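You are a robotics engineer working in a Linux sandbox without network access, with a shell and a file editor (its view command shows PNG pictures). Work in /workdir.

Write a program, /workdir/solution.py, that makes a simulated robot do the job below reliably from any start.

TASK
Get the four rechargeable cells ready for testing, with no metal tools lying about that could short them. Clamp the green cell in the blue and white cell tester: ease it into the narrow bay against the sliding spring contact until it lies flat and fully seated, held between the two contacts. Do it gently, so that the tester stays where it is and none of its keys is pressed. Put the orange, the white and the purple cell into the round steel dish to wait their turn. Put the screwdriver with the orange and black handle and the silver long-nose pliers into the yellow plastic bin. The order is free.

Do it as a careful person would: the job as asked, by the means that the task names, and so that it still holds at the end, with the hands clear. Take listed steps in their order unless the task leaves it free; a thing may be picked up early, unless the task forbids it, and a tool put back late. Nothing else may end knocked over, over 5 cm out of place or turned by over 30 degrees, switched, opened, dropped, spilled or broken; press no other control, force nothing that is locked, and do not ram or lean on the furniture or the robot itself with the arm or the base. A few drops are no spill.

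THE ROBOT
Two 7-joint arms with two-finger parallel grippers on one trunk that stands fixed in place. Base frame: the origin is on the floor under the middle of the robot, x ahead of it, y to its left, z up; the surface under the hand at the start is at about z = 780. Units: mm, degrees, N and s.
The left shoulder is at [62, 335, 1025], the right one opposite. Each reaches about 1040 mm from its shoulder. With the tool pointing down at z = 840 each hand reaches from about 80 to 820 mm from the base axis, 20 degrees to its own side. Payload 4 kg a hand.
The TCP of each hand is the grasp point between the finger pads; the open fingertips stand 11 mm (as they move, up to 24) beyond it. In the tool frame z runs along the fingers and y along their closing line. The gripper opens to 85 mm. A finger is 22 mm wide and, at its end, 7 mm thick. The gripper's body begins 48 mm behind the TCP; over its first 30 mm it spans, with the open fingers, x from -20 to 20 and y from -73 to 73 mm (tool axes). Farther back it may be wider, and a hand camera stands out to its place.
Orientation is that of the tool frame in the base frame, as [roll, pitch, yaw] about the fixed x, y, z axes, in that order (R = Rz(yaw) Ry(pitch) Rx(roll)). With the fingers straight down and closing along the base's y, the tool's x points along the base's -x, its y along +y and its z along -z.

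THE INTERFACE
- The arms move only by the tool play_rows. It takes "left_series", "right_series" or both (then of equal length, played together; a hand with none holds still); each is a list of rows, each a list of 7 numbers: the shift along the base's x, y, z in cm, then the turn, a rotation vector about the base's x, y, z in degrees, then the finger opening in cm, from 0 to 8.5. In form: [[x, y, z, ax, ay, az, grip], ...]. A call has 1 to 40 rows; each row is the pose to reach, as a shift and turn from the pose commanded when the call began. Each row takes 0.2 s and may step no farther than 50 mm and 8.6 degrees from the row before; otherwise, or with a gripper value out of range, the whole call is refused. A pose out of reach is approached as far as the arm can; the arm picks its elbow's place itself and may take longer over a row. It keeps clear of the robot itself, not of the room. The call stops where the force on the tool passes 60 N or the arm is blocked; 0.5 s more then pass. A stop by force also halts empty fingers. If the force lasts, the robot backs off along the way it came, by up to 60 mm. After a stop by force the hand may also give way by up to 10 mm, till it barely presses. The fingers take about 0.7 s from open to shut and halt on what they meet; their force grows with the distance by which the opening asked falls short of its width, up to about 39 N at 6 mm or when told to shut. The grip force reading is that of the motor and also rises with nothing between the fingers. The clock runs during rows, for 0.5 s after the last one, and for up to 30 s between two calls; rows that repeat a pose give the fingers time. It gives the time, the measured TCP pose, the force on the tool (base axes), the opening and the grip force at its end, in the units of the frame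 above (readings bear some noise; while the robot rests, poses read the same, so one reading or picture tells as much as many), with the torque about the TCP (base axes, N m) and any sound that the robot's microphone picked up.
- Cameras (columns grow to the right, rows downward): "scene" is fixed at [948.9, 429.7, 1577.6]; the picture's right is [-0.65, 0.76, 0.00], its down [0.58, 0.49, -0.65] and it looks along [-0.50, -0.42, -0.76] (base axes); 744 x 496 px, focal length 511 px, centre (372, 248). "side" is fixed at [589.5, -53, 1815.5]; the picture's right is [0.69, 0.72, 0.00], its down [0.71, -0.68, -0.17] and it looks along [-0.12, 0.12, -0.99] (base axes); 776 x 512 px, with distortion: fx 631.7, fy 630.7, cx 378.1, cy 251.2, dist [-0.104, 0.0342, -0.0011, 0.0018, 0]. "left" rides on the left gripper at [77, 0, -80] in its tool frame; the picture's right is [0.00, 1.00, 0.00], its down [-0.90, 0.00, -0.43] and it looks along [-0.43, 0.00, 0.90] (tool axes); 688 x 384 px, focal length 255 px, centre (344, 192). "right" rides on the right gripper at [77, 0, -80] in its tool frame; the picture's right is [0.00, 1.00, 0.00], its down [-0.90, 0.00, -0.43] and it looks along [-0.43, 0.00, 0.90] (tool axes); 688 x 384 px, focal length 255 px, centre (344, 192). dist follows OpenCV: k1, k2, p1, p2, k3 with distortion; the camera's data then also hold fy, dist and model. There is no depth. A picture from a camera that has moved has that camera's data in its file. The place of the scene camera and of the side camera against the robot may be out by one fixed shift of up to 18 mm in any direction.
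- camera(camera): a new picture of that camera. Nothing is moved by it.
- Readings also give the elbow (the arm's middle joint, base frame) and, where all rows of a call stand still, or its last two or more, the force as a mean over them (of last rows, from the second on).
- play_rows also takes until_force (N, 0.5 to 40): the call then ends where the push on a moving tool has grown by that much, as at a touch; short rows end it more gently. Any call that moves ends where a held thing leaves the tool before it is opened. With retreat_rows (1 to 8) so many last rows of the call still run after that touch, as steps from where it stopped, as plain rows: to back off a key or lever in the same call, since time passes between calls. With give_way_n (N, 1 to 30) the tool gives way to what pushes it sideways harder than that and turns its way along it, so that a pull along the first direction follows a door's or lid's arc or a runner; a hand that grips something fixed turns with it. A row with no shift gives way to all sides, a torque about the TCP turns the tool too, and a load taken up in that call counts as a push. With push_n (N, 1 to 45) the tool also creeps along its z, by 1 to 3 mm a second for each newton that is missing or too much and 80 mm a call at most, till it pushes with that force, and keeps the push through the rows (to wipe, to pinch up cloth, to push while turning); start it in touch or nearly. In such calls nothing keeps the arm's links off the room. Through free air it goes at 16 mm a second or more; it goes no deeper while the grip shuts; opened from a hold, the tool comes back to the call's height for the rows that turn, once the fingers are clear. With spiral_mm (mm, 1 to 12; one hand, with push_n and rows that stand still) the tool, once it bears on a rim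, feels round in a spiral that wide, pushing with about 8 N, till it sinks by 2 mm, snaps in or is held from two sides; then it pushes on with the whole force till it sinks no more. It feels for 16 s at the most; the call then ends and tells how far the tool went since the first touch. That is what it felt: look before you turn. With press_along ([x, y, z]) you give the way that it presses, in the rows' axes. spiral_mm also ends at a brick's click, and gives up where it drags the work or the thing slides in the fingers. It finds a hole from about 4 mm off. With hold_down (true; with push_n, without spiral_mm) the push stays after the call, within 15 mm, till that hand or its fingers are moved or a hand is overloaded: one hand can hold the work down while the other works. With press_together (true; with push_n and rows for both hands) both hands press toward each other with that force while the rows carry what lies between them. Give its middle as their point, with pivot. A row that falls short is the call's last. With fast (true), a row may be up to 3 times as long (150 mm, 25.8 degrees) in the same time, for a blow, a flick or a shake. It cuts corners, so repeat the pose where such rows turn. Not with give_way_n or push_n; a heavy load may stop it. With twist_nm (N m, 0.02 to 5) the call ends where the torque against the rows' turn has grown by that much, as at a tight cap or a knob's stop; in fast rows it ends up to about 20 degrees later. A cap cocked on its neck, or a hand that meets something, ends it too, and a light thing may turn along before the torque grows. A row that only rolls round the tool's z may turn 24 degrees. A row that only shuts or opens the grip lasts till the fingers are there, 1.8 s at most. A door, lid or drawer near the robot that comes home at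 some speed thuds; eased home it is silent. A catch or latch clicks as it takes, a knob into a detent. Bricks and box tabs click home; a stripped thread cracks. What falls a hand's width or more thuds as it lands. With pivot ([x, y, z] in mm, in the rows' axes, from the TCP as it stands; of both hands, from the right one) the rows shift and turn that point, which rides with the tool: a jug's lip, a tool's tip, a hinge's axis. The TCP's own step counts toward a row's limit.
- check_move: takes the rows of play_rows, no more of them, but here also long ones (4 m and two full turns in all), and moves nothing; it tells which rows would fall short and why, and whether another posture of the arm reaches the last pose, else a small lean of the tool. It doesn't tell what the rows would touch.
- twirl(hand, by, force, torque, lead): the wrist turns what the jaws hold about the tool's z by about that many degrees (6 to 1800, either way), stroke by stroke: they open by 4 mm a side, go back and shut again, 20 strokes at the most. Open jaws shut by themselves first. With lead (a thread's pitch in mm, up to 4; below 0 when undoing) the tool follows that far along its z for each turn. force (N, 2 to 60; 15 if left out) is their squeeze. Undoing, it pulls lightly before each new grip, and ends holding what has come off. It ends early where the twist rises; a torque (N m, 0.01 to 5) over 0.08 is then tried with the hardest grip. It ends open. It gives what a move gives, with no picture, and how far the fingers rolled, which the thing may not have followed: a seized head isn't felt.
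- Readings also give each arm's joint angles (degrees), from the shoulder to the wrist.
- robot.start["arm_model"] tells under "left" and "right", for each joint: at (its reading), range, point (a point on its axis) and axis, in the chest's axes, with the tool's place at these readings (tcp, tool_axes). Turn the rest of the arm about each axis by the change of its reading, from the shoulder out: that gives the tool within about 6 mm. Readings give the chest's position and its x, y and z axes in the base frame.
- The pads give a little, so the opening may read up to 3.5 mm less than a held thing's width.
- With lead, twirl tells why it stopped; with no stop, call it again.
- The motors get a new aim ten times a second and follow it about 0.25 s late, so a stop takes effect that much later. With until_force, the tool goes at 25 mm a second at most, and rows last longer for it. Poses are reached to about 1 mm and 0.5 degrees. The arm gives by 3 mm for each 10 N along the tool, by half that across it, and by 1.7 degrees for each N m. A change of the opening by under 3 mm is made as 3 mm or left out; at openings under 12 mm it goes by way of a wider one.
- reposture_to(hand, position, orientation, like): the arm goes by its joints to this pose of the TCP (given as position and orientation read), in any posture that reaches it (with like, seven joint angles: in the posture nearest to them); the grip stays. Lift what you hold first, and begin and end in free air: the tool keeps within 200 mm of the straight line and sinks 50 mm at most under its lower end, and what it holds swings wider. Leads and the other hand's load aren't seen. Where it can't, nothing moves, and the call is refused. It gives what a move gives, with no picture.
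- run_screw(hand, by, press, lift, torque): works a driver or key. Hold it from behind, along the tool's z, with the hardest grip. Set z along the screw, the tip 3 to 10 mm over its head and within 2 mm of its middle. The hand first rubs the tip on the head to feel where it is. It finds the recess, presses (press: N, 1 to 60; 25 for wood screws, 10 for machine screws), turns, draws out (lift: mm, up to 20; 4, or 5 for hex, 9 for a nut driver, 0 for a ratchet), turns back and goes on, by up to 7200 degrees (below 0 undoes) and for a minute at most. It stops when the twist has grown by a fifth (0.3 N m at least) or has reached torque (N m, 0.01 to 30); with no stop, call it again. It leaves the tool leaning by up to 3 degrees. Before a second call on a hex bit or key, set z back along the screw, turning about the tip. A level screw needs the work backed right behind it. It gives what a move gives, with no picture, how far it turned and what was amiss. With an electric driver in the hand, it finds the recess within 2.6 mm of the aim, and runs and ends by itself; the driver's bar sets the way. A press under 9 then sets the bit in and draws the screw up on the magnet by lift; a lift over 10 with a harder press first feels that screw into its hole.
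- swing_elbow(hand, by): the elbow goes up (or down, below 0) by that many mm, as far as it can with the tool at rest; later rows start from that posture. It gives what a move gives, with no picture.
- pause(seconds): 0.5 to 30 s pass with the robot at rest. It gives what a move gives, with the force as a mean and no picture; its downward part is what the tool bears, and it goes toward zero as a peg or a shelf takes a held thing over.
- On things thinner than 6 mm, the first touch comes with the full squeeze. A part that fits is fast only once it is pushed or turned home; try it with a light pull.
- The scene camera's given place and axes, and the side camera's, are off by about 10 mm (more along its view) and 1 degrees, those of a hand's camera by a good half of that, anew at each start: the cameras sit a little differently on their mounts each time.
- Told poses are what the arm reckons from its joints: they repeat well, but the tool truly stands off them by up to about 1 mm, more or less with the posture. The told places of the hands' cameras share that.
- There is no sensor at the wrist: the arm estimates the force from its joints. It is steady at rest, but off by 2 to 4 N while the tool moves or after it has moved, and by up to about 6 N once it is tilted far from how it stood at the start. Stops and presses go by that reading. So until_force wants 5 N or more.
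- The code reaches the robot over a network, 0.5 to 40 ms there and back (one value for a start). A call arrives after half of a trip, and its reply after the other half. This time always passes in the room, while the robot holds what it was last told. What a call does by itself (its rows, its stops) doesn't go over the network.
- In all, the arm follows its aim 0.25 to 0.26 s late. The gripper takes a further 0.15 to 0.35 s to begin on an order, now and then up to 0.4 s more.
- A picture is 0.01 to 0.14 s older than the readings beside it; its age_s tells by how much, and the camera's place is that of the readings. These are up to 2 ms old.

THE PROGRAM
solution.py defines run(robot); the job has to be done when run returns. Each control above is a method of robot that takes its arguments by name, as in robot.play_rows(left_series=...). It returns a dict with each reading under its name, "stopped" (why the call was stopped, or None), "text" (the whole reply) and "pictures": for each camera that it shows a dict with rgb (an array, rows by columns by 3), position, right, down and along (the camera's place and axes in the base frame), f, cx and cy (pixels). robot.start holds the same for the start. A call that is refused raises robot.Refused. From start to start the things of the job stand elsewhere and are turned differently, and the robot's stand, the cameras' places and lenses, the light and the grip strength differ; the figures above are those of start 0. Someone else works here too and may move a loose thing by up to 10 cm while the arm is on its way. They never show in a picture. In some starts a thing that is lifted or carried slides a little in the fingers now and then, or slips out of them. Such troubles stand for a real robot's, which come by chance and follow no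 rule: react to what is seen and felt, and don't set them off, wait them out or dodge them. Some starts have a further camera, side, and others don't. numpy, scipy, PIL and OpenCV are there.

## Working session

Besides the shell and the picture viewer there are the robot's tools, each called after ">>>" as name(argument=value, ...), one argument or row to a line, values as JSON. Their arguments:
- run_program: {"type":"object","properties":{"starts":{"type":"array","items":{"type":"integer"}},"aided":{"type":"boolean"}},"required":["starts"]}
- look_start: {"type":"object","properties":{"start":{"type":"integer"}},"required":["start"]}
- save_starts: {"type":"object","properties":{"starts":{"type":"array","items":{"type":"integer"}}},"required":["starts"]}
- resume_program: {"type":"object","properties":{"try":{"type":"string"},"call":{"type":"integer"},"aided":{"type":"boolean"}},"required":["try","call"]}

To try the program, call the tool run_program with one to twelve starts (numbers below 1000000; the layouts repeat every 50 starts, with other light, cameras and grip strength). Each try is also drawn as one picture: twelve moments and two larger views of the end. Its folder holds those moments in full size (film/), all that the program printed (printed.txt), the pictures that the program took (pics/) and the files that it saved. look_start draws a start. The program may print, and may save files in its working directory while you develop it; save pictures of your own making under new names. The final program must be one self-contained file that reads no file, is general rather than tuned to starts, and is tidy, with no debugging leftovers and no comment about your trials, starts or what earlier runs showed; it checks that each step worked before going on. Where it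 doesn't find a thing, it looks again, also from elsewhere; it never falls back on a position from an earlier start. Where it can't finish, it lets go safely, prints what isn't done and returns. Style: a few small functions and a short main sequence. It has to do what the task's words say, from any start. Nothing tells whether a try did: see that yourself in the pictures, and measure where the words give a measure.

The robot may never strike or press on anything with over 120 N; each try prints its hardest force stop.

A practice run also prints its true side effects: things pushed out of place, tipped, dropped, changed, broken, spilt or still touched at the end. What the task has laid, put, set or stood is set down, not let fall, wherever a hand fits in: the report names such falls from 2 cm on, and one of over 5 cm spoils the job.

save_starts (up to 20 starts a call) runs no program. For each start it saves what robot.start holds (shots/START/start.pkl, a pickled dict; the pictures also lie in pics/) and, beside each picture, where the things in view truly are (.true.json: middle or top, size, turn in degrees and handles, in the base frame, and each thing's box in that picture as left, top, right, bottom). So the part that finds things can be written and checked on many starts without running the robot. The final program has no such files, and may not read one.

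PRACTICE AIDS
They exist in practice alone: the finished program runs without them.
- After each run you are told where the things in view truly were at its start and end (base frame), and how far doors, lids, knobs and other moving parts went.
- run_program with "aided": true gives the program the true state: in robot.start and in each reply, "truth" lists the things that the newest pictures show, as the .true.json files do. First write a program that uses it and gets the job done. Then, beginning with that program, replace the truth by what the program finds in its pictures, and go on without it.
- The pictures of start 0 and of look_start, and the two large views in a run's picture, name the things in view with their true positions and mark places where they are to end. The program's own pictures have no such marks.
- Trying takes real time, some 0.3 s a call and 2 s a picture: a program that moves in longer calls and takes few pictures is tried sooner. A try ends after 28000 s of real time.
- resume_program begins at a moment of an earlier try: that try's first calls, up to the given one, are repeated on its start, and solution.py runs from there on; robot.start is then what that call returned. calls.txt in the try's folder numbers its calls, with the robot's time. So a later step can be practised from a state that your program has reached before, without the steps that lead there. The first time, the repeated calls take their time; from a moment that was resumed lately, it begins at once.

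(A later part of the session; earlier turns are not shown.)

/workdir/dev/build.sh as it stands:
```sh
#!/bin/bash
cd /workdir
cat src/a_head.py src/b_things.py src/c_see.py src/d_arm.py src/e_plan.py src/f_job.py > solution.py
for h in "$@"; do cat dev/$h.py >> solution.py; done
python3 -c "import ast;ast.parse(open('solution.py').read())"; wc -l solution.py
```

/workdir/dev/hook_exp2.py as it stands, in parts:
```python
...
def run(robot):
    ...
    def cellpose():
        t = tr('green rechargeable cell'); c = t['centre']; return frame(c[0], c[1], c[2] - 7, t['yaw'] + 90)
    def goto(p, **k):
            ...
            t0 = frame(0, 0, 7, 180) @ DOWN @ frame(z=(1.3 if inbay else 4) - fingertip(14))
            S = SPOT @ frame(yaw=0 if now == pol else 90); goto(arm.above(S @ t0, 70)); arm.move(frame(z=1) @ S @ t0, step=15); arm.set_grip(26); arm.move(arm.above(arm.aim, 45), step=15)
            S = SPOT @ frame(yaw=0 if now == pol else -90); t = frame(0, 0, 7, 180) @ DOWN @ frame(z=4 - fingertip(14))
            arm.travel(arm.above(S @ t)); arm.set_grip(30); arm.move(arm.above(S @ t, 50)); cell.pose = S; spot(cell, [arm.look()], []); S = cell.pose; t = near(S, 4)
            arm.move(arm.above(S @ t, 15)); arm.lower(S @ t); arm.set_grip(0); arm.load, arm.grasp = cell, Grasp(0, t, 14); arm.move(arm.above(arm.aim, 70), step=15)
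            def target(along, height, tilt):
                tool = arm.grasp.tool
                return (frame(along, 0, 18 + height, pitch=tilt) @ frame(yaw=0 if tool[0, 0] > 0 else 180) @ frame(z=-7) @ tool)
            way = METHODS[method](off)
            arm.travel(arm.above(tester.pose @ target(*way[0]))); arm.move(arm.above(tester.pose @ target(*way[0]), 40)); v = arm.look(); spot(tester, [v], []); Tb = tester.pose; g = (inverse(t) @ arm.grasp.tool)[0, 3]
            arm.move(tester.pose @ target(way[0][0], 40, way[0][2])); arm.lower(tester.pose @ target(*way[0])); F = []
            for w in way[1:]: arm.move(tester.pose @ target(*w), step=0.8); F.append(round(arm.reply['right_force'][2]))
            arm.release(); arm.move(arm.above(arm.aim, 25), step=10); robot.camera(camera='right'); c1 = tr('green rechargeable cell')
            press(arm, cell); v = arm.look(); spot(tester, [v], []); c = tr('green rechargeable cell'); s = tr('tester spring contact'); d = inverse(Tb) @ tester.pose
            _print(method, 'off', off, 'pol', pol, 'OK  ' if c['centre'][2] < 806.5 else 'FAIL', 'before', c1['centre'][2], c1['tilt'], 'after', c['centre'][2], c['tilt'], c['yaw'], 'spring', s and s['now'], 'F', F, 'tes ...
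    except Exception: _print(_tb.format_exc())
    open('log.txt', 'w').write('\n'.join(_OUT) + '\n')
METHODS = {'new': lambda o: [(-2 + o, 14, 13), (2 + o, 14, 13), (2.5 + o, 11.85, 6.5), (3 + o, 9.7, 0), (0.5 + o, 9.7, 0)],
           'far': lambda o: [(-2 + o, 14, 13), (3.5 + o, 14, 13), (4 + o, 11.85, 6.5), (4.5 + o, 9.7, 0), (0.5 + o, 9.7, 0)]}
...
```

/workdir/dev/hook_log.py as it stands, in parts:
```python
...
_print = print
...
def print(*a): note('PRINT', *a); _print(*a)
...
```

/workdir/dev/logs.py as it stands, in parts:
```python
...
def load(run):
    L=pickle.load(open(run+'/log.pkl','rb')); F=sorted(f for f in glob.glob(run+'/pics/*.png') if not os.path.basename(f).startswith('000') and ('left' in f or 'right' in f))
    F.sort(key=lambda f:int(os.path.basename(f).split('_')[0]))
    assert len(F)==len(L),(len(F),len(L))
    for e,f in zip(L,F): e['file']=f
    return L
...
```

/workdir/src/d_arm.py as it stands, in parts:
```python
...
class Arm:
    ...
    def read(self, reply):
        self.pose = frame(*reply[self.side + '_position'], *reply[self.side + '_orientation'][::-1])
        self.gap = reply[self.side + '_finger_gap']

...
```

View /workdir/view/a.jpg

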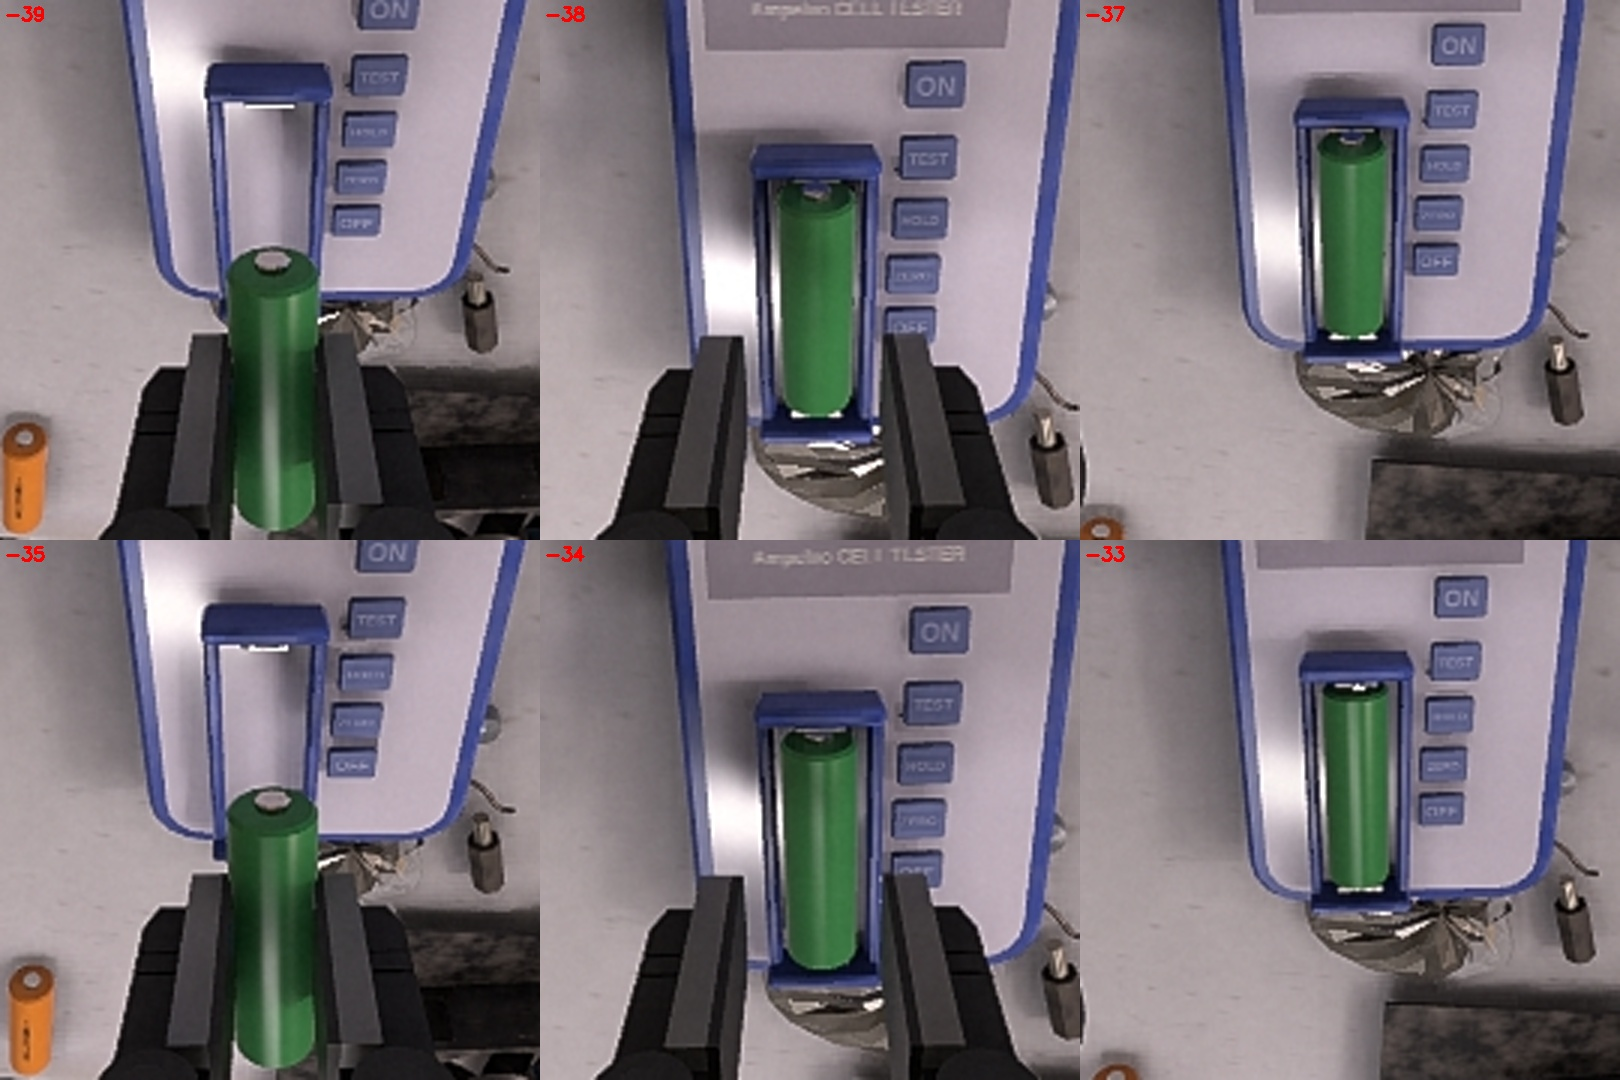

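```bash
cd /workdir; grep -n "run/" runs/018_start20/log.txt | sed -n 20,62p | cut -c1-150
```

```text
35:   92.8 right run/set_grip/move [259.8 -30.  835.4] gap 30.0 F [-0.5  0.4  0.4] j7 10.7  
36:   94.0 right run/goto/move [259.4 -31.  853. ] gap 26.7 F [ 1.5  0.6 -0.8] j7 12.5  
37:   96.5 right run/lower/move [259.8 -29.8 813.4] gap 26.7 F [ 1.4 -0.2  2.6] j7 9.1 stopped in row 5 (right hand): the force on the tool changed by
38:   98.5 right run/set_grip/move [260.3 -30.4 814.6] gap 9.6 F [1.  0.6 5.4] j7 8.8  
39:   99.2 right run/move [259.7 -31.5 834. ] gap 0.0 F [0.5 0.  0.4] j7 10.7 stopped in row 2 (right hand): the held thing left the tool; the command
40:   100.9 right run/set_grip/move [259.6 -31.5 834. ] gap 30.0 F [0.6 0.3 0.7] j7 10.7  
41:   102.0 right run/goto/move [260.1 -31.  852.3] gap 26.7 F [ 0.   1.  -0.1] j7 12.6  
42:   104.7 right run/lower/move [260.2 -29.  812.2] gap 26.7 F [0.2 0.6 2.9] j7 9.2 stopped in row 5 (right hand): the force on the tool changed by a
43:   106.4 right run/set_grip/move [260.3 -30.  813.4] gap 11.1 F [0.3 1.3 5.2] j7 9.2  
44:   107.2 right run/move [259.6 -31.  834. ] gap 0.0 F [-0.3  0.8 -1.6] j7 11.1 stopped in row 3 (right hand): the held thing left the tool; the com
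45:   108.9 right run/set_grip/move [259.7 -31.1 834. ] gap 30.0 F [-0.3  0.8 -1.6] j7 11.1  
46:   110.0 right run/goto/move [279.  -31.5 852.7] gap 26.7 F [ 0.2 -0.6  0.4] j7 15.6  
47:   112.3 right run/lower/move [279.5 -29.  811.7] gap 26.7 F [1.2 1.6 7.3] j7 11.8  
48:   114.0 right run/set_grip/move [279.7 -28.9 811.4] gap 13.2 F [ 0.1 -1.   8.8] j7 11.9  
49:   115.3 right run/move [278.4 -31.3 852.7] gap 13.2 F [ 1.2  0.4 -2.4] j7 15.5  
50:   117.0 right run/goto/move [468.8 -99.  877.9] gap 13.2 F [ 0.   0.8 -0.4] j7 51.0  
51:   118.6 right run/move [469.  -98.6 811.3] gap 13.2 F [1.5 0.7 5.5] j7 47.4  
52:   120.7 right run/set_grip/move [468.9 -98.6 811.4] gap 26.1 F [1.1 1.3 0.9] j7 47.4  
53:   122.0 right run/move [468.6 -98.6 853.9] gap 26.1 F [ 0.   1.  -1.1] j7 49.6  
56:   133.1 right run/travel/swing [468.5 -98.8 990.1] gap 26.1 F [0.6 1.  0.2] j7 -106.7  
57:   134.4 right run/set_grip/move [468.5 -98.7 990.2] gap 30.0 F [0.6 1.1 0.2] j7 -106.7  
58:   135.7 right run/move [468.7 -98.1 857.2] gap 30.0 F [-0.1  0.5  1.4] j7 -107.2  
59:LOOK 6 run/look
61:   136.5 right run/move [ 465.8 -100.8  822.2] gap 30.0 F [1.6 2.  0.8] j7 -106.9  
62:   137.6 right run/lower/move [ 465.8 -101.   807.7] gap 30.0 F [1.4 2.7 1.3] j7 -106.7  
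63:   139.5 right run/set_grip/move [ 465.7 -101.1  807.8] gap 14.1 F [1.4 2.6 1.3] j7 -106.8  
64:   141.0 right run/move [ 465.8 -101.2  877.4] gap 14.1 F [ 1.2  0.2 -0.9] j7 -106.6  
67:   149.1 right run/travel/swing [ 413.8 -206.7  989.4] gap 14.1 F [ 1.2  1.9 -0.6] j7 -9.4  
68:   150.2 right run/move [ 413.6 -206.5  872.3] gap 14.1 F [ 0.6 -0.4 -1. ] j7 -10.3  
69:LOOK 7 run/look
72:   151.0 right run/move [ 412.9 -206.6  858.2] gap 14.1 F [-0.2  0.8 -2. ] j7 -10.5  
73:   152.5 right run/lower/move [ 412.7 -206.7  832.4] gap 14.1 F [-0.5  1.1 -0.2] j7 -10.7  
74:   154.0 right run/move [ 416.8 -205.6  832.2] gap 14.1 F [-0.9  1.1 -1.3] j7 -10.7  
75:   155.3 right run/move [ 415.6 -206.5  830.6] gap 14.1 F [-0.5  0.6 -0.8] j7 -11.7  
76:   156.7 right run/move [ 413.4 -206.6  828.8] gap 14.1 F [ 1.6  0.  -0.4] j7 -13.3  
77:   158.0 right run/move [ 412.  -207.   828.7] gap 14.1 F [ 2.  -0.1 -0.3] j7 -13.3  
78:   159.5 right run/release/set_grip/move [ 411.  -206.7  829. ] gap 21.6 F [ 1.5 -0.2  0. ] j7 -13.4  
79:   160.6 right run/move [ 411.4 -206.8  854.1] gap 21.9 F [ 1.   0.4 -0.8] j7 -12.7  
80:   162.3 right run/press/set_grip/move [ 411.  -207.3  852.9] gap 0.0 F [ 1.   0.7 -0.3] j7 -12.7  
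81:   163.0 right run/press/move [ 414.8 -206.5  851.2] gap 0.0 F [ 0.7 -0.5  0.3] j7 -12.7  
82:   165.1 right run/press/move [ 414.9 -206.5  835.8] gap 0.0 F [-1.2 -0.3  6.2] j7 -13.0  
83:   166.2 right run/press/move [ 414.2 -206.9  876.5] gap 0.0 F [ 1.1 -0.4 -0.5] j7 -12.0  
84:   168.3 right run/press/set_grip/move [ 414.7 -206.5  876.5] gap 85.2 F [ 0.9 -0.6 -0.3] j7 -12.3  
```

```bash
cd /workdir; python3 - <<'E'
s=open('dev/hook_exp2.py').read()
s=s.replace("t['yaw'] + 90)","t['yaw'] + 90 + 180 * (t['tilt'] > 90))")
s=s.replace("way = METHODS[method](off)","way = [(a + off, h + rest[0], p + rest[1]) for a, h, p in METHODS[method]]")
s=s.replace("_print(method, 'off', off,","_print(method, 'off', off, rest,")
i=s.index('METHODS = {')
s=s[:i]+'''METHODS = {'B': [(-2, 14, 13), (3.5, 14, 13), (4.5, 11, 9), (5, 9.7, 3), (0.5, 9.7, 3)],
           'C': [(-2, 14, 13), (2.5, 14, 13), (5, 11, 9), (5.5, 9.7, 3), (0.5, 9.7, 3)]}
TRIALS = [(m, o, 0, dz, dp) for m in 'BC' for o, dz, dp in ((0, 0, 0), (-1.5, 0, 0), (1.5, 0, 0), (-3, 0, 0), (0, 0, -3), (0, 0, 3), (0, 1.5, 0), (0, -1, 0), (-1.5, 1, -2), (1.5, 1, -2))]
TRIALS += [(m, o, 1, 0, 0) for m in 'BC' for o in (-2, 0, 2)]
'''
open('dev/hook_exp2.py','w').write(s)
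E
dev/build.sh tr hook_log hook_exp2
```

```text
1052 solution.py
```

>>> run_program(
  starts=[14],
  aided=true,
)

```text
start 14: the program ran to its end; ended at 1199 s after 879 calls; force stops 0; side effects: none; picture: runs/020_start14/film.png
truly, at the start (base frame, mm): green rechargeable cell middle [322.0, -75.0, 787.0], turned -123.0 degrees; cell tester bay top [464.0, -207.0, 798.0], turned -78.0 degrees; orange rechargeable cell middle [292.0, -132.0, 787.0], turned 142.0 degrees; steel parts dish middle [620.0, 110.0, 801.0], turned -90.0 degrees; white rechargeable cell middle [631.0, -135.0, 787.0], turned 8.0 degrees; purple rechargeable cell middle [420.0, -110.0, 787.0], turned -90.0 degrees; cross screwdriver middle [606.0, -41.0, 795.0], turned 22.0 degrees; hardware bin middle [385.0, 115.0, 842.0], turned -90.0 degrees; long-nose pliers middle [792.0, 80.0, 783.0], turned 174.0 degrees; tester off button middle [458.0, -229.0, 800.0], slid to -0.0 (shut 0.0, open 2.0); tester zero button middle [470.0, -226.0, 800.0], slid to -0.0 (shut 0.0, open 2.0); tester hold button middle [482.0, -225.0, 800.0], slid to -0.0 (shut 0.0, open 2.0); tester test button middle [495.0, -223.0, 800.0], slid to -0.0 (shut 0.0, open 2.0); inlet wire middle [364.0, -343.0, 817.0]; tester on button middle [509.0, -221.0, 800.0], slid to -0.0 (shut 0.0, open 2.0); earth wire middle [375.0, -333.0, 806.0]
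truly, at the end (base frame, mm): green rechargeable cell middle [446.0, -219.0, 805.0], turned 109.0 degrees; cell tester bay top [446.0, -219.0, 798.0], turned -71.0 degrees; orange rechargeable cell middle [292.0, -132.0, 787.0], turned 142.0 degrees; steel parts dish middle [620.0, 110.0, 801.0], turned -90.0 degrees; white rechargeable cell middle [631.0, -135.0, 787.0], turned 8.0 degrees; purple rechargeable cell middle [287.0, 17.0, 787.0], turned 138.0 degrees; cross screwdriver middle [616.0, -78.0, 792.0], turned -14.0 degrees; hardware bin middle [382.0, 134.0, 842.0], turned -87.0 degrees; long-nose pliers middle [792.0, 80.0, 783.0], turned 174.0 degrees; tester spring contact middle [422.0, -227.0, 804.0], slid to 0.5 (shut 0.0, open 4.0); tester zero button middle [454.0, -237.0, 800.0], slid to -0.0 (shut 0.0, open 2.0); tester off button middle [442.0, -241.0, 800.0], slid to -0.0 (shut 0.0, open 2.0); tester hold button middle [466.0, -234.0, 800.0], slid to -0.0 (shut 0.0, open 2.0); tester test button middle [478.0, -231.0, 800.0], slid to -0.0 (shut 0.0, open 2.0); tester on button middle [492.0, -227.0, 800.0], slid to -0.0 (shut 0.0, open 2.0); blue and white cell tester middle [487.0, -216.0, 795.0], turned -83.0 degrees
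truly, parts that move: tester off button slides from 0 (shut) to 2 (open) mm: -0 at the start, -0 to -0 on the way, -0 at the end; tester zero button slides from 0 (shut) to 2 (open) mm: -0 at the start, -0 to -0 on the way, -0 at the end; tester hold button slides from 0 (shut) to 2 (open) mm: -0 at the start, -0 to -0 on the way, -0 at the end; tester test button slides from 0 (shut) to 2 (open) mm: -0 at the start, -0 to -0 on the way, -0 at the end; tester on button slides from 0 (shut) to 2 (open) mm: -0 at the start, -0 to -0 on the way, -0 at the end; mains fan rotor turns from 0 (shut) to 360 (open) degrees: -0 at the start, -0 to -0 on the way, -0 at the end; tester spring contact slides from 0 (shut) to 4 (open) mm: -0 at the start, -0 to 1 on the way, 0.5 at the end
re 808.0 45 after 805.0 45 -78.0 spring None F [-1, -1, -1, 2] tester [2.  1.7] -0.6 gauge -1.9
B off -3 [0, 0] pol 0 OK   before 808.0 45 after 805.0 46 -76.0 spring None F [-1, -1, 0, 1] tester [-2.7 -1.4] 1.4 gauge -2.2
B off 0 [0, -3] pol 0 OK   before 808.0 46 after 805.0 46 -75.0 spring None F [2, 0, 2, 2] tester [ 0.1 -1.5] 1.0 gauge -2.0
B off 0 [0, 3] pol 0 OK   before 807.0 43 after 805.0 44 -75.0 spring None F [0, 6, 1, 2] tester [ 0.9 -0.1] -0.3 gauge -2.1
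B off 0 [1.5, 0] pol 0 OK   before 809.0 45 after 805.0 45 -75.0 spring None F [-1, 0, 0, -1] tester [0.4 0.4] 0.1 gauge -2.2
B off 0 [-1, 0] pol 0 OK   before 808.0 44 after 805.0 45 -76.0 spring None F [3, 2, 3, 3] tester [-0.2  3.5] -1.6 gauge -2.3
B off -1.5 [1, -2] pol 0 OK   before 809.0 45 after 805.0 45 -76.0 spring None F [0, -1, -3, -2] tester [-1.1  0.6] 0.3 gauge -1.6
B off 1.5 [1, -2] pol 0 OK   before 809.0 45 after 805.0 45 -76.0 spring None F [0, 1, -1, -1] tester [1.6 0.7] 0.3 gauge -0.8
C off 0 [0, 0] pol 0 OK   before 808.0 45 after 805.0 45 -74.0 spring None F [3, 2, 2, 2] tester [-0.3 -2.4] 1.5 gauge -0.9
C off -1.5 [0, 0] pol 0 OK   before 808.0 45 after 805.0 45 -76.0 spring None F [2, 3, 3, 3] tester [-1.2  2.8] -1.5 gauge -1.1
C off 1.5 [0, 0] pol 0 OK   before 808.0 44 after 805.0 45 -78.0 spring None F [0, 2, 2, 3] tester [0.8 4.1] -1.9 gauge -1.2
C off -3 [0, 0] pol 0 OK   before 809.0 46 after 805.0 46 -77.0 spring None F [0, 1, 3, 2] tester [-1.9 -1.6] 1.2 gauge -2.1
C off 0 [0, -3] pol 0 OK   before 808.0 46 after 805.0 45 -75.0 spring None F [1, 0, 2, 2] tester [ 0.  -4.7] 1.8 gauge -1.1
lost
lost
C off 0 [-1, 0] pol 0 OK   before 808.0 106 after 805.0 105 106.0 spring None F [2, 2, 4, 2] tester [ 0.8 -1.6] 1.0 gauge -1.0
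lost
lost
B off -2 [0, 0] pol 1 OK   before 808.0 118 after 805.0 118 -74.0 spring 0.5 F [0, -1, 0, -1] tester [-1.2 -0.6] 0.3 gauge -0.1
B off 0 [0, 0] pol 1 OK   before 808.0 105 after 805.0 105 -74.0 spring 0.5 F [0, 1, 1, 2] tester [ 0.6 -0.7] 0.1 gauge 0.1
B off 2 [0, 0] pol 1 OK   before 809.0 85 after 805.0 85 105.0 spring 0.5 F [0, 2, 2, 1] tester [3.4 1. ] -0.3 gauge -0.2
C off -2 [0, 0] pol 1 OK   before 808.0 71 after 806.0 72 112.0 spring 0.7 F [0, 3, 2, 2] tester [-1.5 -1.7] 1.1 gauge 0.2
C off 0 [0, 0] pol 1 OK   before 809.0 66 after 805.0 68 109.0 spring 0.4 F [-2, 0, 2, 2] tester [ 1.4 -1.4] 0.6 gauge 0.4
C off 2 [0, 0] pol 1 OK   before 808.0 57 after 805.0 57 109.0 spring 0.5 F [-1, 1, 1, 0] tester [3.4 0.9] -0.1 gauge -0.0
```

```bash
cd /workdir; head -4 runs/020_start14/printed.txt; grep -n -B12 -A2 "held thing left" runs/020_start14/log.txt | cut -c1-170 | head -50
```

```text
B off 0 [0, 0] pol 0 OK   before 808.0 44 after 805.0 45 -78.0 spring None F [2, 0, 2, 1] tester [0.2 0.5] 0.1 gauge -2.0
B off -1.5 [0, 0] pol 0 OK   before 809.0 46 after 805.0 46 -77.0 spring None F [0, 0, -1, 2] tester [-0.6 -1.5] 1.0 gauge -2.2
B off 1.5 [0, 0] pol 0 OK   before 808.0 45 after 805.0 45 -78.0 spring None F [-1, -1, -1, 2] tester [2.  1.7] -0.6 gauge -1.9
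B off -3 [0, 0] pol 0 OK   before 808.0 45 after 805.0 46 -76.0 spring None F [-1, -1, 0, 1] tester [-2.7 -1.4] 1.4 gauge -2.2
627-   791.1 right run/release/set_grip/move [ 439.9 -209.2  828.8] gap 22.8 F [1.1 0.7 2. ] j7 -5.2  
628-   792.3 right run/move [ 440.3 -209.2  852.6] gap 22.8 F [-1.1  0.3 -0.7] j7 -5.0  
629-   794.2 right run/press/set_grip/move [ 440.4 -209.1  852.6] gap 0.0 F [-1.1  0.4 -0.5] j7 -5.0  
630-   794.9 right run/press/move [ 440.6 -209.2  851.1] gap 0.0 F [-1.1 -0.3  0.9] j7 -4.6  
631-   797.0 right run/press/move [ 440.9 -208.8  835.6] gap 0.0 F [-1.2 -1.3  6.5] j7 -4.7  
632-   798.2 right run/press/move [ 440.8 -209.   876.4] gap 0.0 F [-0.1 -0.5 -2.1] j7 -4.6  
633-   800.5 right run/press/set_grip/move [ 440.9 -209.   876.2] gap 85.1 F [ 0.  -0.5 -2. ] j7 -4.6  
634-LOOK 50 run/look
635-    SPOT tester 0.96 [ 441.7 -213.3  780. ] 15.2 err [-0.1  0.7  0. ] 0.7  
636-   802.2 right run/goto/move [ 441.8 -213.5  872.6] gap 27.6 F [-0.2  0.  -0.9] j7 -2.6  
637-   804.5 right run/lower/move [ 442.  -213.2  827.4] gap 27.6 F [ 0.8 -0.2  1. ] j7 -2.8  
638-   806.3 right run/set_grip/move [ 442.7 -213.1  829.1] gap 13.7 F [ 0.5 -0.6  3.3] j7 -2.8  
639:   807.8 right run/move [ 442.2 -213.4  873.2] gap 0.0 F [-1.7 -0.4 -1.8] j7 -2.6 stopped in row 4 (right hand): the held thing left the tool; the commanded pose is n
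640-   809.7 right run/set_grip/move [ 442.2 -213.4  873.1] gap 30.0 F [-1.6 -0.6 -1.9] j7 -2.6  
641-   811.9 right run/goto/move [427.9  -3.1 852. ] gap 26.8 F [-0.6 -1.4 -0.7] j7 -36.0  
--
678-   860.2 right run/release/set_grip/move [ 441.3 -212.6  828.2] gap 22.4 F [0.5 0.9 2.7] j7 -1.9  
679-   861.4 right run/move [ 440.6 -213.1  852. ] gap 22.8 F [ 0.2 -1.8 -1.1] j7 -1.8  
680-   863.3 right run/press/set_grip/move [ 441.  -212.9  852.3] gap 0.0 F [ 0.3 -1.6 -0.8] j7 -1.8  
681-   864.0 right run/press/move [ 441.4 -212.8  852.1] gap 0.0 F [-1.  -1.4 -0.7] j7 -1.9  
682-   866.1 right run/press/move [ 440.3 -213.1  835.8] gap 0.0 F [-3.1 -0.1  4.6] j7 -2.0  
683-   867.3 right run/press/move [ 440.8 -213.   876.6] gap 0.0 F [-0.3 -0.9 -0.2] j7 -2.0  
684-   869.4 right run/press/set_grip/move [ 440.7 -213.   876.4] gap 85.1 F [-0.2 -0.8  0. ] j7 -1.9  
685-LOOK 53 run/look
686-    SPOT tester 0.96 [ 442.1 -214.6  780. ] 16.2 err [0.2 0.4 0. ] 0.7  
687-   871.1 right run/goto/move [ 442.9 -214.7  872.7] gap 28.3 F [-1.3 -0.6  0.5] j7 -1.1  
688-   873.4 right run/lower/move [ 442.6 -214.8  827.8] gap 28.3 F [-1.7  0.   0.5] j7 -1.2  
689-   875.4 right run/set_grip/move [ 444.4 -214.9  835.3] gap 0.0 F [-1.8 -0.7 14.3] j7 -1.2  
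690:   876.4 right run/move [ 442.6 -214.5  860. ] gap 0.0 F [ 1.3 -0.9 -2.5] j7 -1.2 stopped in row 3 (right hand): the held thing left the tool; the commanded pose is n
691-   878.3 right run/set_grip/move [ 442.6 -214.6  860. ] gap 30.0 F [ 1.4 -1.2 -1.8] j7 -1.2  
692-   879.4 right run/goto/move [ 442.7 -214.8  873.1] gap 26.8 F [ 0.2 -1.1 -1.9] j7 -1.2  
693-   881.8 right run/lower/move [ 442.4 -214.9  828.2] gap 26.8 F [ 0.3  0.6 -0.8] j7 -1.3  
694:   883.5 right run/set_grip/move [ 444.9 -214.4  835.9] gap 0.0 F [-1.5 -0.2 -0.7] j7 -1.2 stopped in row 3 (right hand): the held thing left the tool; the commanded 
695-   884.8 right run/move [ 445.1 -214.5  880.5] gap 0.0 F [-1.   0.2 -1.3] j7 -1.2  
696-   886.7 right run/set_grip/move [ 445.2 -214.5  880.4] gap 30.0 F [-0.9  0.1 -1.3] j7 -1.2  
```

View /workdir/runs/020_start14/film.png

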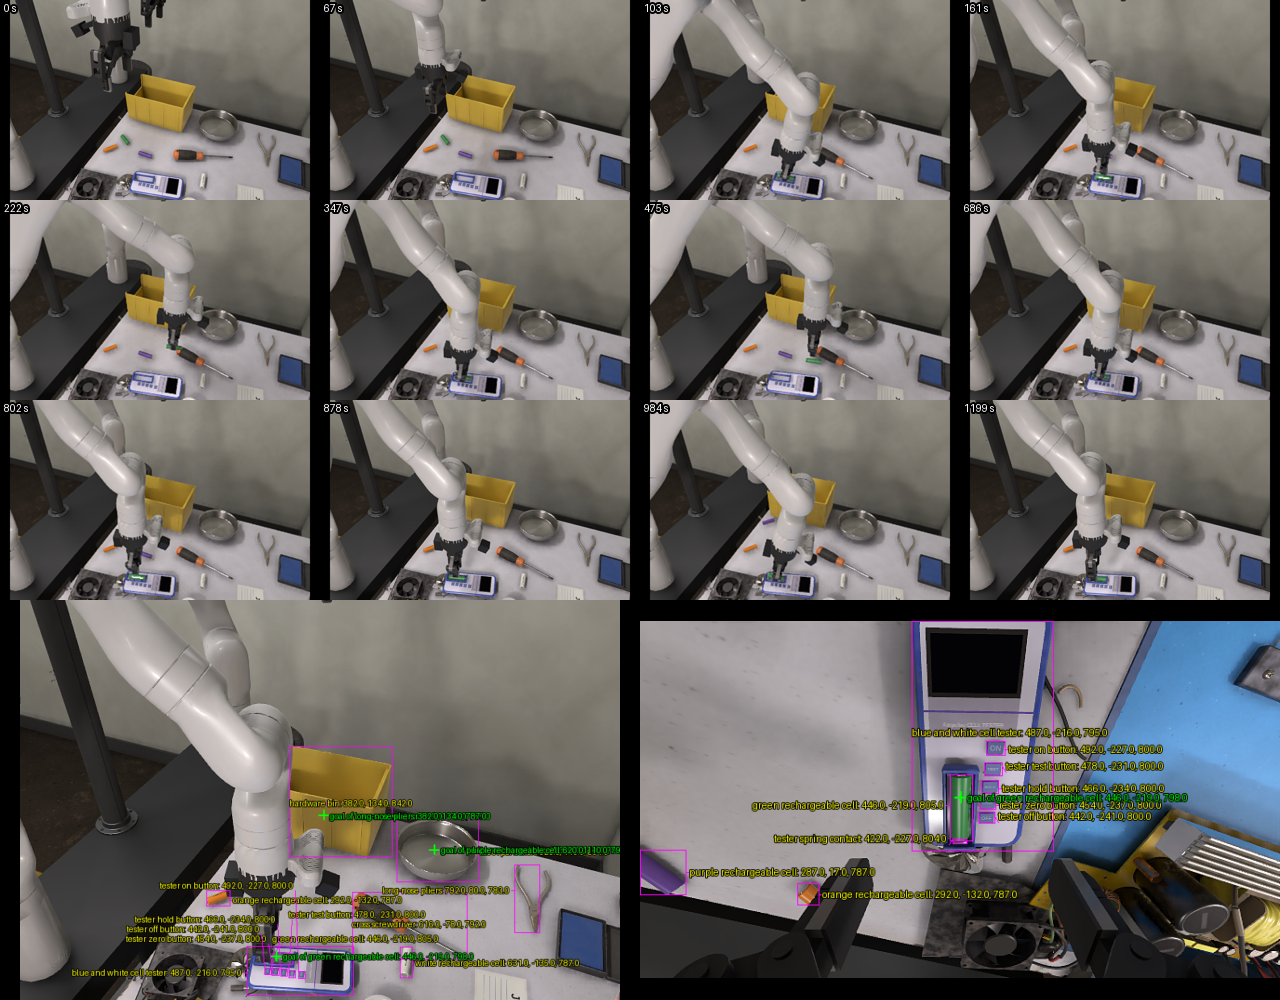

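```bash
cd /workdir; ls shots | head -50 | tr '\n' ' '; python3 - <<'E'
import pickle,numpy as np
s=pickle.load(open('shots/0/start.pkl','rb'))
m=s['arm_model']['left']
print(m.keys() if isinstance(m,dict) else type(m))
print(m)
E
grep -n "OOR\|PRINT" runs/016_start19/log.txt | cut -c1-260 | head -20
```

```text
0 1 10 11 12 13 14 15 16 17 18 19 2 20 21 22 23 24 25 26 27 28 29 3 30 31 32 33 34 4 5 6 7 8 9 dict_keys(['at', 'range', 'point', 'axis', 'slides', 'tcp', 'tool_axes'])
{'at': [24.91, 3.46, -7.62, 80.19, 0.43, 96.37, 147.56], 'range': [[-175.0, 175.0], [-126.0, 126.0], [-175.0, 175.0], [2.0, 145.0], [-175.0, 175.0], [-117.0, 117.0], [-175.0, 175.0]], 'point': [[60.0, 330.0, -128.4], [62.3, 334.9, 0.0], [76.5, 335.3, 210.0], [84.5, 324.6, 420.0], [255.9, 208.0, 443.3], [344.6, 151.4, 455.1], [344.5, 151.1, 287.6]], 'axis': [[0.0, 0.0, -1.0], [0.4212, 0.907, 0.0], [0.0547, -0.0254, 0.9982], [0.5374, 0.8433, -0.008], [0.8385, -0.5334, 0.1112], [0.5368, 0.8437, -0.0006], [-0.0001, -0.0006, -1.0]], 'slides': [False, False, False, False, False, False, False], 'tcp': [344.5, 151.1, 145.6], 'tool_axes': [[-1.0, 0.0003, 0.0001], [0.0003, 1.0, -0.0006], [-0.0001, -0.0006, -1.0]]}
144:   225.2 left transfer/put_away/lower/move [279.8 211.1 837.5] gap 33.7 F [-0.6 -1.1 -0.2] j7 -88.1  OOR
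145:PRINT screwdriver: the hand met something
161:   239.7 left transfer/put_away/lower/move [280.1 210.1 837.8] gap 33.7 F [-0.5 -0.8  0.4] j7 -98.1  OOR
162:PRINT screwdriver: the hand met something
166:PRINT screwdriver: the arm cannot go there (it found no way there; nothing moved)
168:PRINT screwdriver: the arm cannot go there (it found no way there; nothing moved)
170:PRINT screwdriver: the arm cannot go there (it found no way there; nothing moved)
172:PRINT screwdriver: the arm cannot go there (it found no way there; nothing moved)
174:PRINT screwdriver: the arm cannot go there (it found no way there; nothing moved)
176:PRINT screwdriver: the arm cannot go there (it found no way there; nothing moved)
```

```bash
cd /workdir; sed -n 112,200p runs/016_start19/log.txt | cut -c1-200
```

```text
   201.2 left transfer/pick_up/lower/move [473.3  71.  858.4] gap 48.0 F [ 0.2 -1.8  1.9] j7 -22.3  
LOOK 23 transfer/pick_up/confirm/look
    SPOT bin 0.66 [334.4 214.5 780. ] 0.19 err [-0.6 -0.5  0. ] 0.2  
    SPOT dish 0.80 [567.5 210.1 780. ] -149.8 err [-2.5  0.1  0. ] 0.0  
    SPOT tester 0.79 [ 414.8 -107.2  780. ] 12.2 err [ 0.7 -0.3  0. ] 0.7  
    SPOT green cell 0.83 [297.7  24.  780. ] 97.9 err [0.2 1.7 0. ] 2.9  
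    SPOT purple cell 0.67 [371.   -9.8 780. ] 179.6 err [1.  0.2 0. ] -0.4  
    SPOT white cell 0.00   
    SPOT screwdriver 0.78 [472.5  70.6 780. ] -9.4 err [-0.4  0.5  0. ] 0.6  
    SPOT pliers 0.00   
   204.1 left transfer/transfer/pick_up/move [472.3  71.1 848.2] gap 48.0 F [ 0.2 -1.2  0.4] j7 -22.8  
   206.2 left transfer/pick_up/lower/move [472.4  70.9 808.5] gap 48.0 F [1.5 0.  1.4] j7 -22.8  
   208.0 left transfer/pick_up/set_grip/move [472.3  70.6 808.8] gap 33.7 F [ 1.  -0.2  1.3] j7 -22.7  
   209.3 left transfer/pick_up/lift/move [472.4  71.1 853.8] gap 33.7 F [ 1.3  0.9 -0.5] j7 -22.7  
   210.2 left transfer/pick_up/lift/move [472.1  58.2 878.8] gap 33.7 F [ 0.8 -1.1 -1.3] j7 -24.0  
   211.3 left pick_up/lift/rise/move [472.5  57.9 908.7] gap 33.7 F [ 0.3 -0.4 -0.6] j7 -24.0  
   212.4 left pick_up/lift/rise/move [472.   58.3 990.3] gap 33.7 F [ 0.4  0.2 -1.2] j7 -24.0  
LOOK 24 transfer/pick_up/lift/look
    FIT gauge [0.3 0.7 5.6] 0.76
    PLACE left 6.6 [-54.9  -6.1   3.5] 20.0
   215.8 left put_away/approach/travel/swing [279.3 209.6 990.1] gap 33.7 F [ 0.8 -1.   0.1] j7 -39.9  
LOOK 25 put_away/approach/confirm/look
    FIT gauge [-0.46  0.17  0.26] 0.74
    SPOT bin 0.72 [334.7 215.9 780. ] 0.13 err [-0.3  0.9  0. ] 0.1  
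    SPOT green cell 0.87 [296.8  24.9 780. ] 94.7 err [-0.8  0.9  0. ] -0.3  
    SPOT pliers 0.71 [342.9 215.8 783.5] -18.6 err [-1.6 -0.6  0. ] -0.0  
   219.3 left put_away/approach/lower/move [279.  210.7 944.5] gap 33.7 F [ 0.5 -0.8  0.9] j7 -43.1  
LOOK 26 put_away/approach/confirm/look
    FIT gauge [ 0.41 -0.12 -0.16] 0.69
    SPOT bin 0.88 [334.6 215.7 780. ] 0.21 err [-0.4  0.7  0. ] 0.2  
    SPOT green cell 0.86 [296.5  24.3 780. ] 94.7 err [-0.3  0.5  0. ] -0.3  
    SPOT pliers 0.67 [343.2 214.8 783.5] -18.9 err [-1.  -1.5  0. ] -0.3  
   225.2 left transfer/put_away/lower/move [279.8 211.1 837.5] gap 33.7 F [-0.6 -1.1 -0.2] j7 -88.1  OOR
PRINT screwdriver: the hand met something
    PLACE left 6.6 [-54.9  -6.1   3.5] 20.0
   226.7 left travel/swing/rise/move [279.8 210.9 868. ] gap 33.7 F [-0.5 -0.2 -0.8] j7 -72.5  
   228.5 left travel/swing/rise/move [279.7 210.4 990.7] gap 33.7 F [ 0.6 -1.6 -1.8] j7 -27.5  
   230.4 left put_away/approach/travel/swing [279.5 210.6 990.1] gap 33.7 F [ 0.4 -0.1 -0.7] j7 -39.2  
LOOK 27 put_away/approach/confirm/look
    FIT gauge [-0.29  0.01  0.24] 0.73
    SPOT bin 0.70 [334.9 216.1 780. ] 0.21 err [-0.1  1.1  0. ] 0.2  
    SPOT green cell 0.87 [297.1  24.9 780. ] 94.7 err [-0.8  1.1  0. ] -0.3  
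    SPOT pliers 0.72 [342.6 216.4 783.5] -18.6 err [-2.  -0.1  0. ] -0.0  
   233.9 left put_away/approach/lower/move [279.1 210.7 944.5] gap 33.7 F [-0.4 -0.7  0.3] j7 -42.6  
LOOK 28 put_away/approach/confirm/look
    FIT gauge [ 0.68 -0.38  0.03] 0.71
    SPOT bin 0.88 [334.9 215.6 780. ] 0.21 err [-0.1  0.6  0. ] 0.2  
    SPOT green cell 0.87 [296.9  24.4 780. ] 95.0 err [-0.3  0.9  0. ] -0.0  
    SPOT pliers 0.68 [343.6 214.7 783.5] -18.9 err [-0.6 -1.4  0. ] -0.3  
   239.7 left transfer/put_away/lower/move [280.1 210.1 837.8] gap 33.7 F [-0.5 -0.8  0.4] j7 -98.1  OOR
PRINT screwdriver: the hand met something
    PLACE left 6.4 [-54.9  -6.1   3.5] 20.0
   241.5 left travel/swing/rise/move [279.5 210.8 868.1] gap 33.7 F [ 1.1 -1.4 -0.1] j7 -81.8  
   243.5 left travel/swing/rise/move [279.6 210.5 990.3] gap 33.7 F [-0.7 -0.1 -0.9] j7 -74.3  
PRINT screwdriver: the arm cannot go there (it found no way there; nothing moved)
    PLACE left 6.4 [-54.9  -6.1   3.5] 20.0
PRINT screwdriver: the arm cannot go there (it found no way there; nothing moved)
    PLACE left 6.4 [-54.9  -6.1   3.5] 20.0
PRINT screwdriver: the arm cannot go there (it found no way there; nothing moved)
    PLACE left 6.4 [-54.9  -6.1   3.5] 20.0
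PRINT screwdriver: the arm cannot go there (it found no way there; nothing moved)
    PLACE left 6.4 [-54.9  -6.1   3.5] 20.0
PRINT screwdriver: the arm cannot go there (it found no way there; nothing moved)
    PLACE left 6.4 [-54.9  -6.1   3.5] 20.0
PRINT screwdriver: the arm cannot go there (it found no way there; nothing moved)
   251.9 left transfer/put_back/travel/swing [471.6  70.6 989.4] gap 33.7 F [ 0.   0.6 -0.4] j7 -27.6  
   259.6 left transfer/put_back/lower/move [472.2  70.6 808.8] gap 33.7 F [0.4 0.1 4.4] j7 -30.7  
   261.3 left put_back/release/set_grip/move [472.1  70.5 807.8] gap 40.5 F [ 0.6 -1.5  1.4] j7 -30.7  
   262.4 left transfer/put_back/rise/move [472.   70.6 838.2] gap 40.5 F [ 1.  -1.5 -0.7] j7 -30.1  
   263.7 left transfer/put_back/rise/move [472.2  70.6 990.7] gap 40.5 F [ 0.3 -1.3  0. ] j7 -27.5  
JOB white cell
    GRASP left 8.0 [ 0.  -0.  27.5] [  0.  -0. 180.] 14
    PLACE left 13.1 [ 21.  -26.2  14. ] 160.0
    GRASP right 8.0 [ 0.  -0.  27.5] [  0.  -0. 180.] 14
    PLACE right 13.1 [21.  26.3 14. ] -80.0
   270.9 left transfer/pick_up/travel/swing [601.5 -61.4 990.4] gap 40.5 F [ 0.3 -0.4  1.1] j7 -57.6  
   272.6 left transfer/pick_up/set_grip/move [601.5 -61.3 990.4] gap 30.4 F [ 0.3 -0.4  1.1] j7 -57.6  
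LOOK 29 transfer/pick_up/confirm/look
    SPOT tester 0.65 [ 416.1 -106.6  780. ] 12.0 err [ 2.1 -0.   0. ] 0.5  
    SPOT white cell 0.96 [605.  -64.5 780. ] 24.3 err [-1.1 -0.   0. ] 0.3  
    SPOT screwdriver 0.74 [474.5  66.3 780. ] -10.9 err [-0.6 -0.9  0. ] 1.1  
   279.2 left transfer/pick_up/lower/move [605.  -64.6 857.5] gap 30.4 F [ 0.2 -0.2  1.2] j7 -56.8  
LOOK 30 transfer/pick_up/confirm/look
    SPOT tester 0.96 [ 414.8 -106.8  780. ] 11.8 err [0.8 0.1 0. ] 0.3  
    SPOT white cell 0.93 [603.2 -65.2 780. ] 24.4 err [ 0.8 -0.1  0. ] 0.4  
    SPOT screwdriver 0.54 [475.1  65.7 780. ] -10.5 err [ 0.2 -1.4  0. ] 1.5  
   280.4 left transfer/transfer/pick_up/move [602.8 -65.3 848.1] gap 30.4 F [ 0.4 -0.3  0.6] j7 -56.9  
   282.5 left transfer/pick_up/lower/move [603.2 -65.5 806.7] gap 30.4 F [ 0.1 -0.3  1.1] j7 -56.6  
   284.4 left transfer/pick_up/set_grip/move [603.3 -65.5 807.1] gap 14.3 F [ 0.1 -0.3  1.6] j7 -56.6  
```

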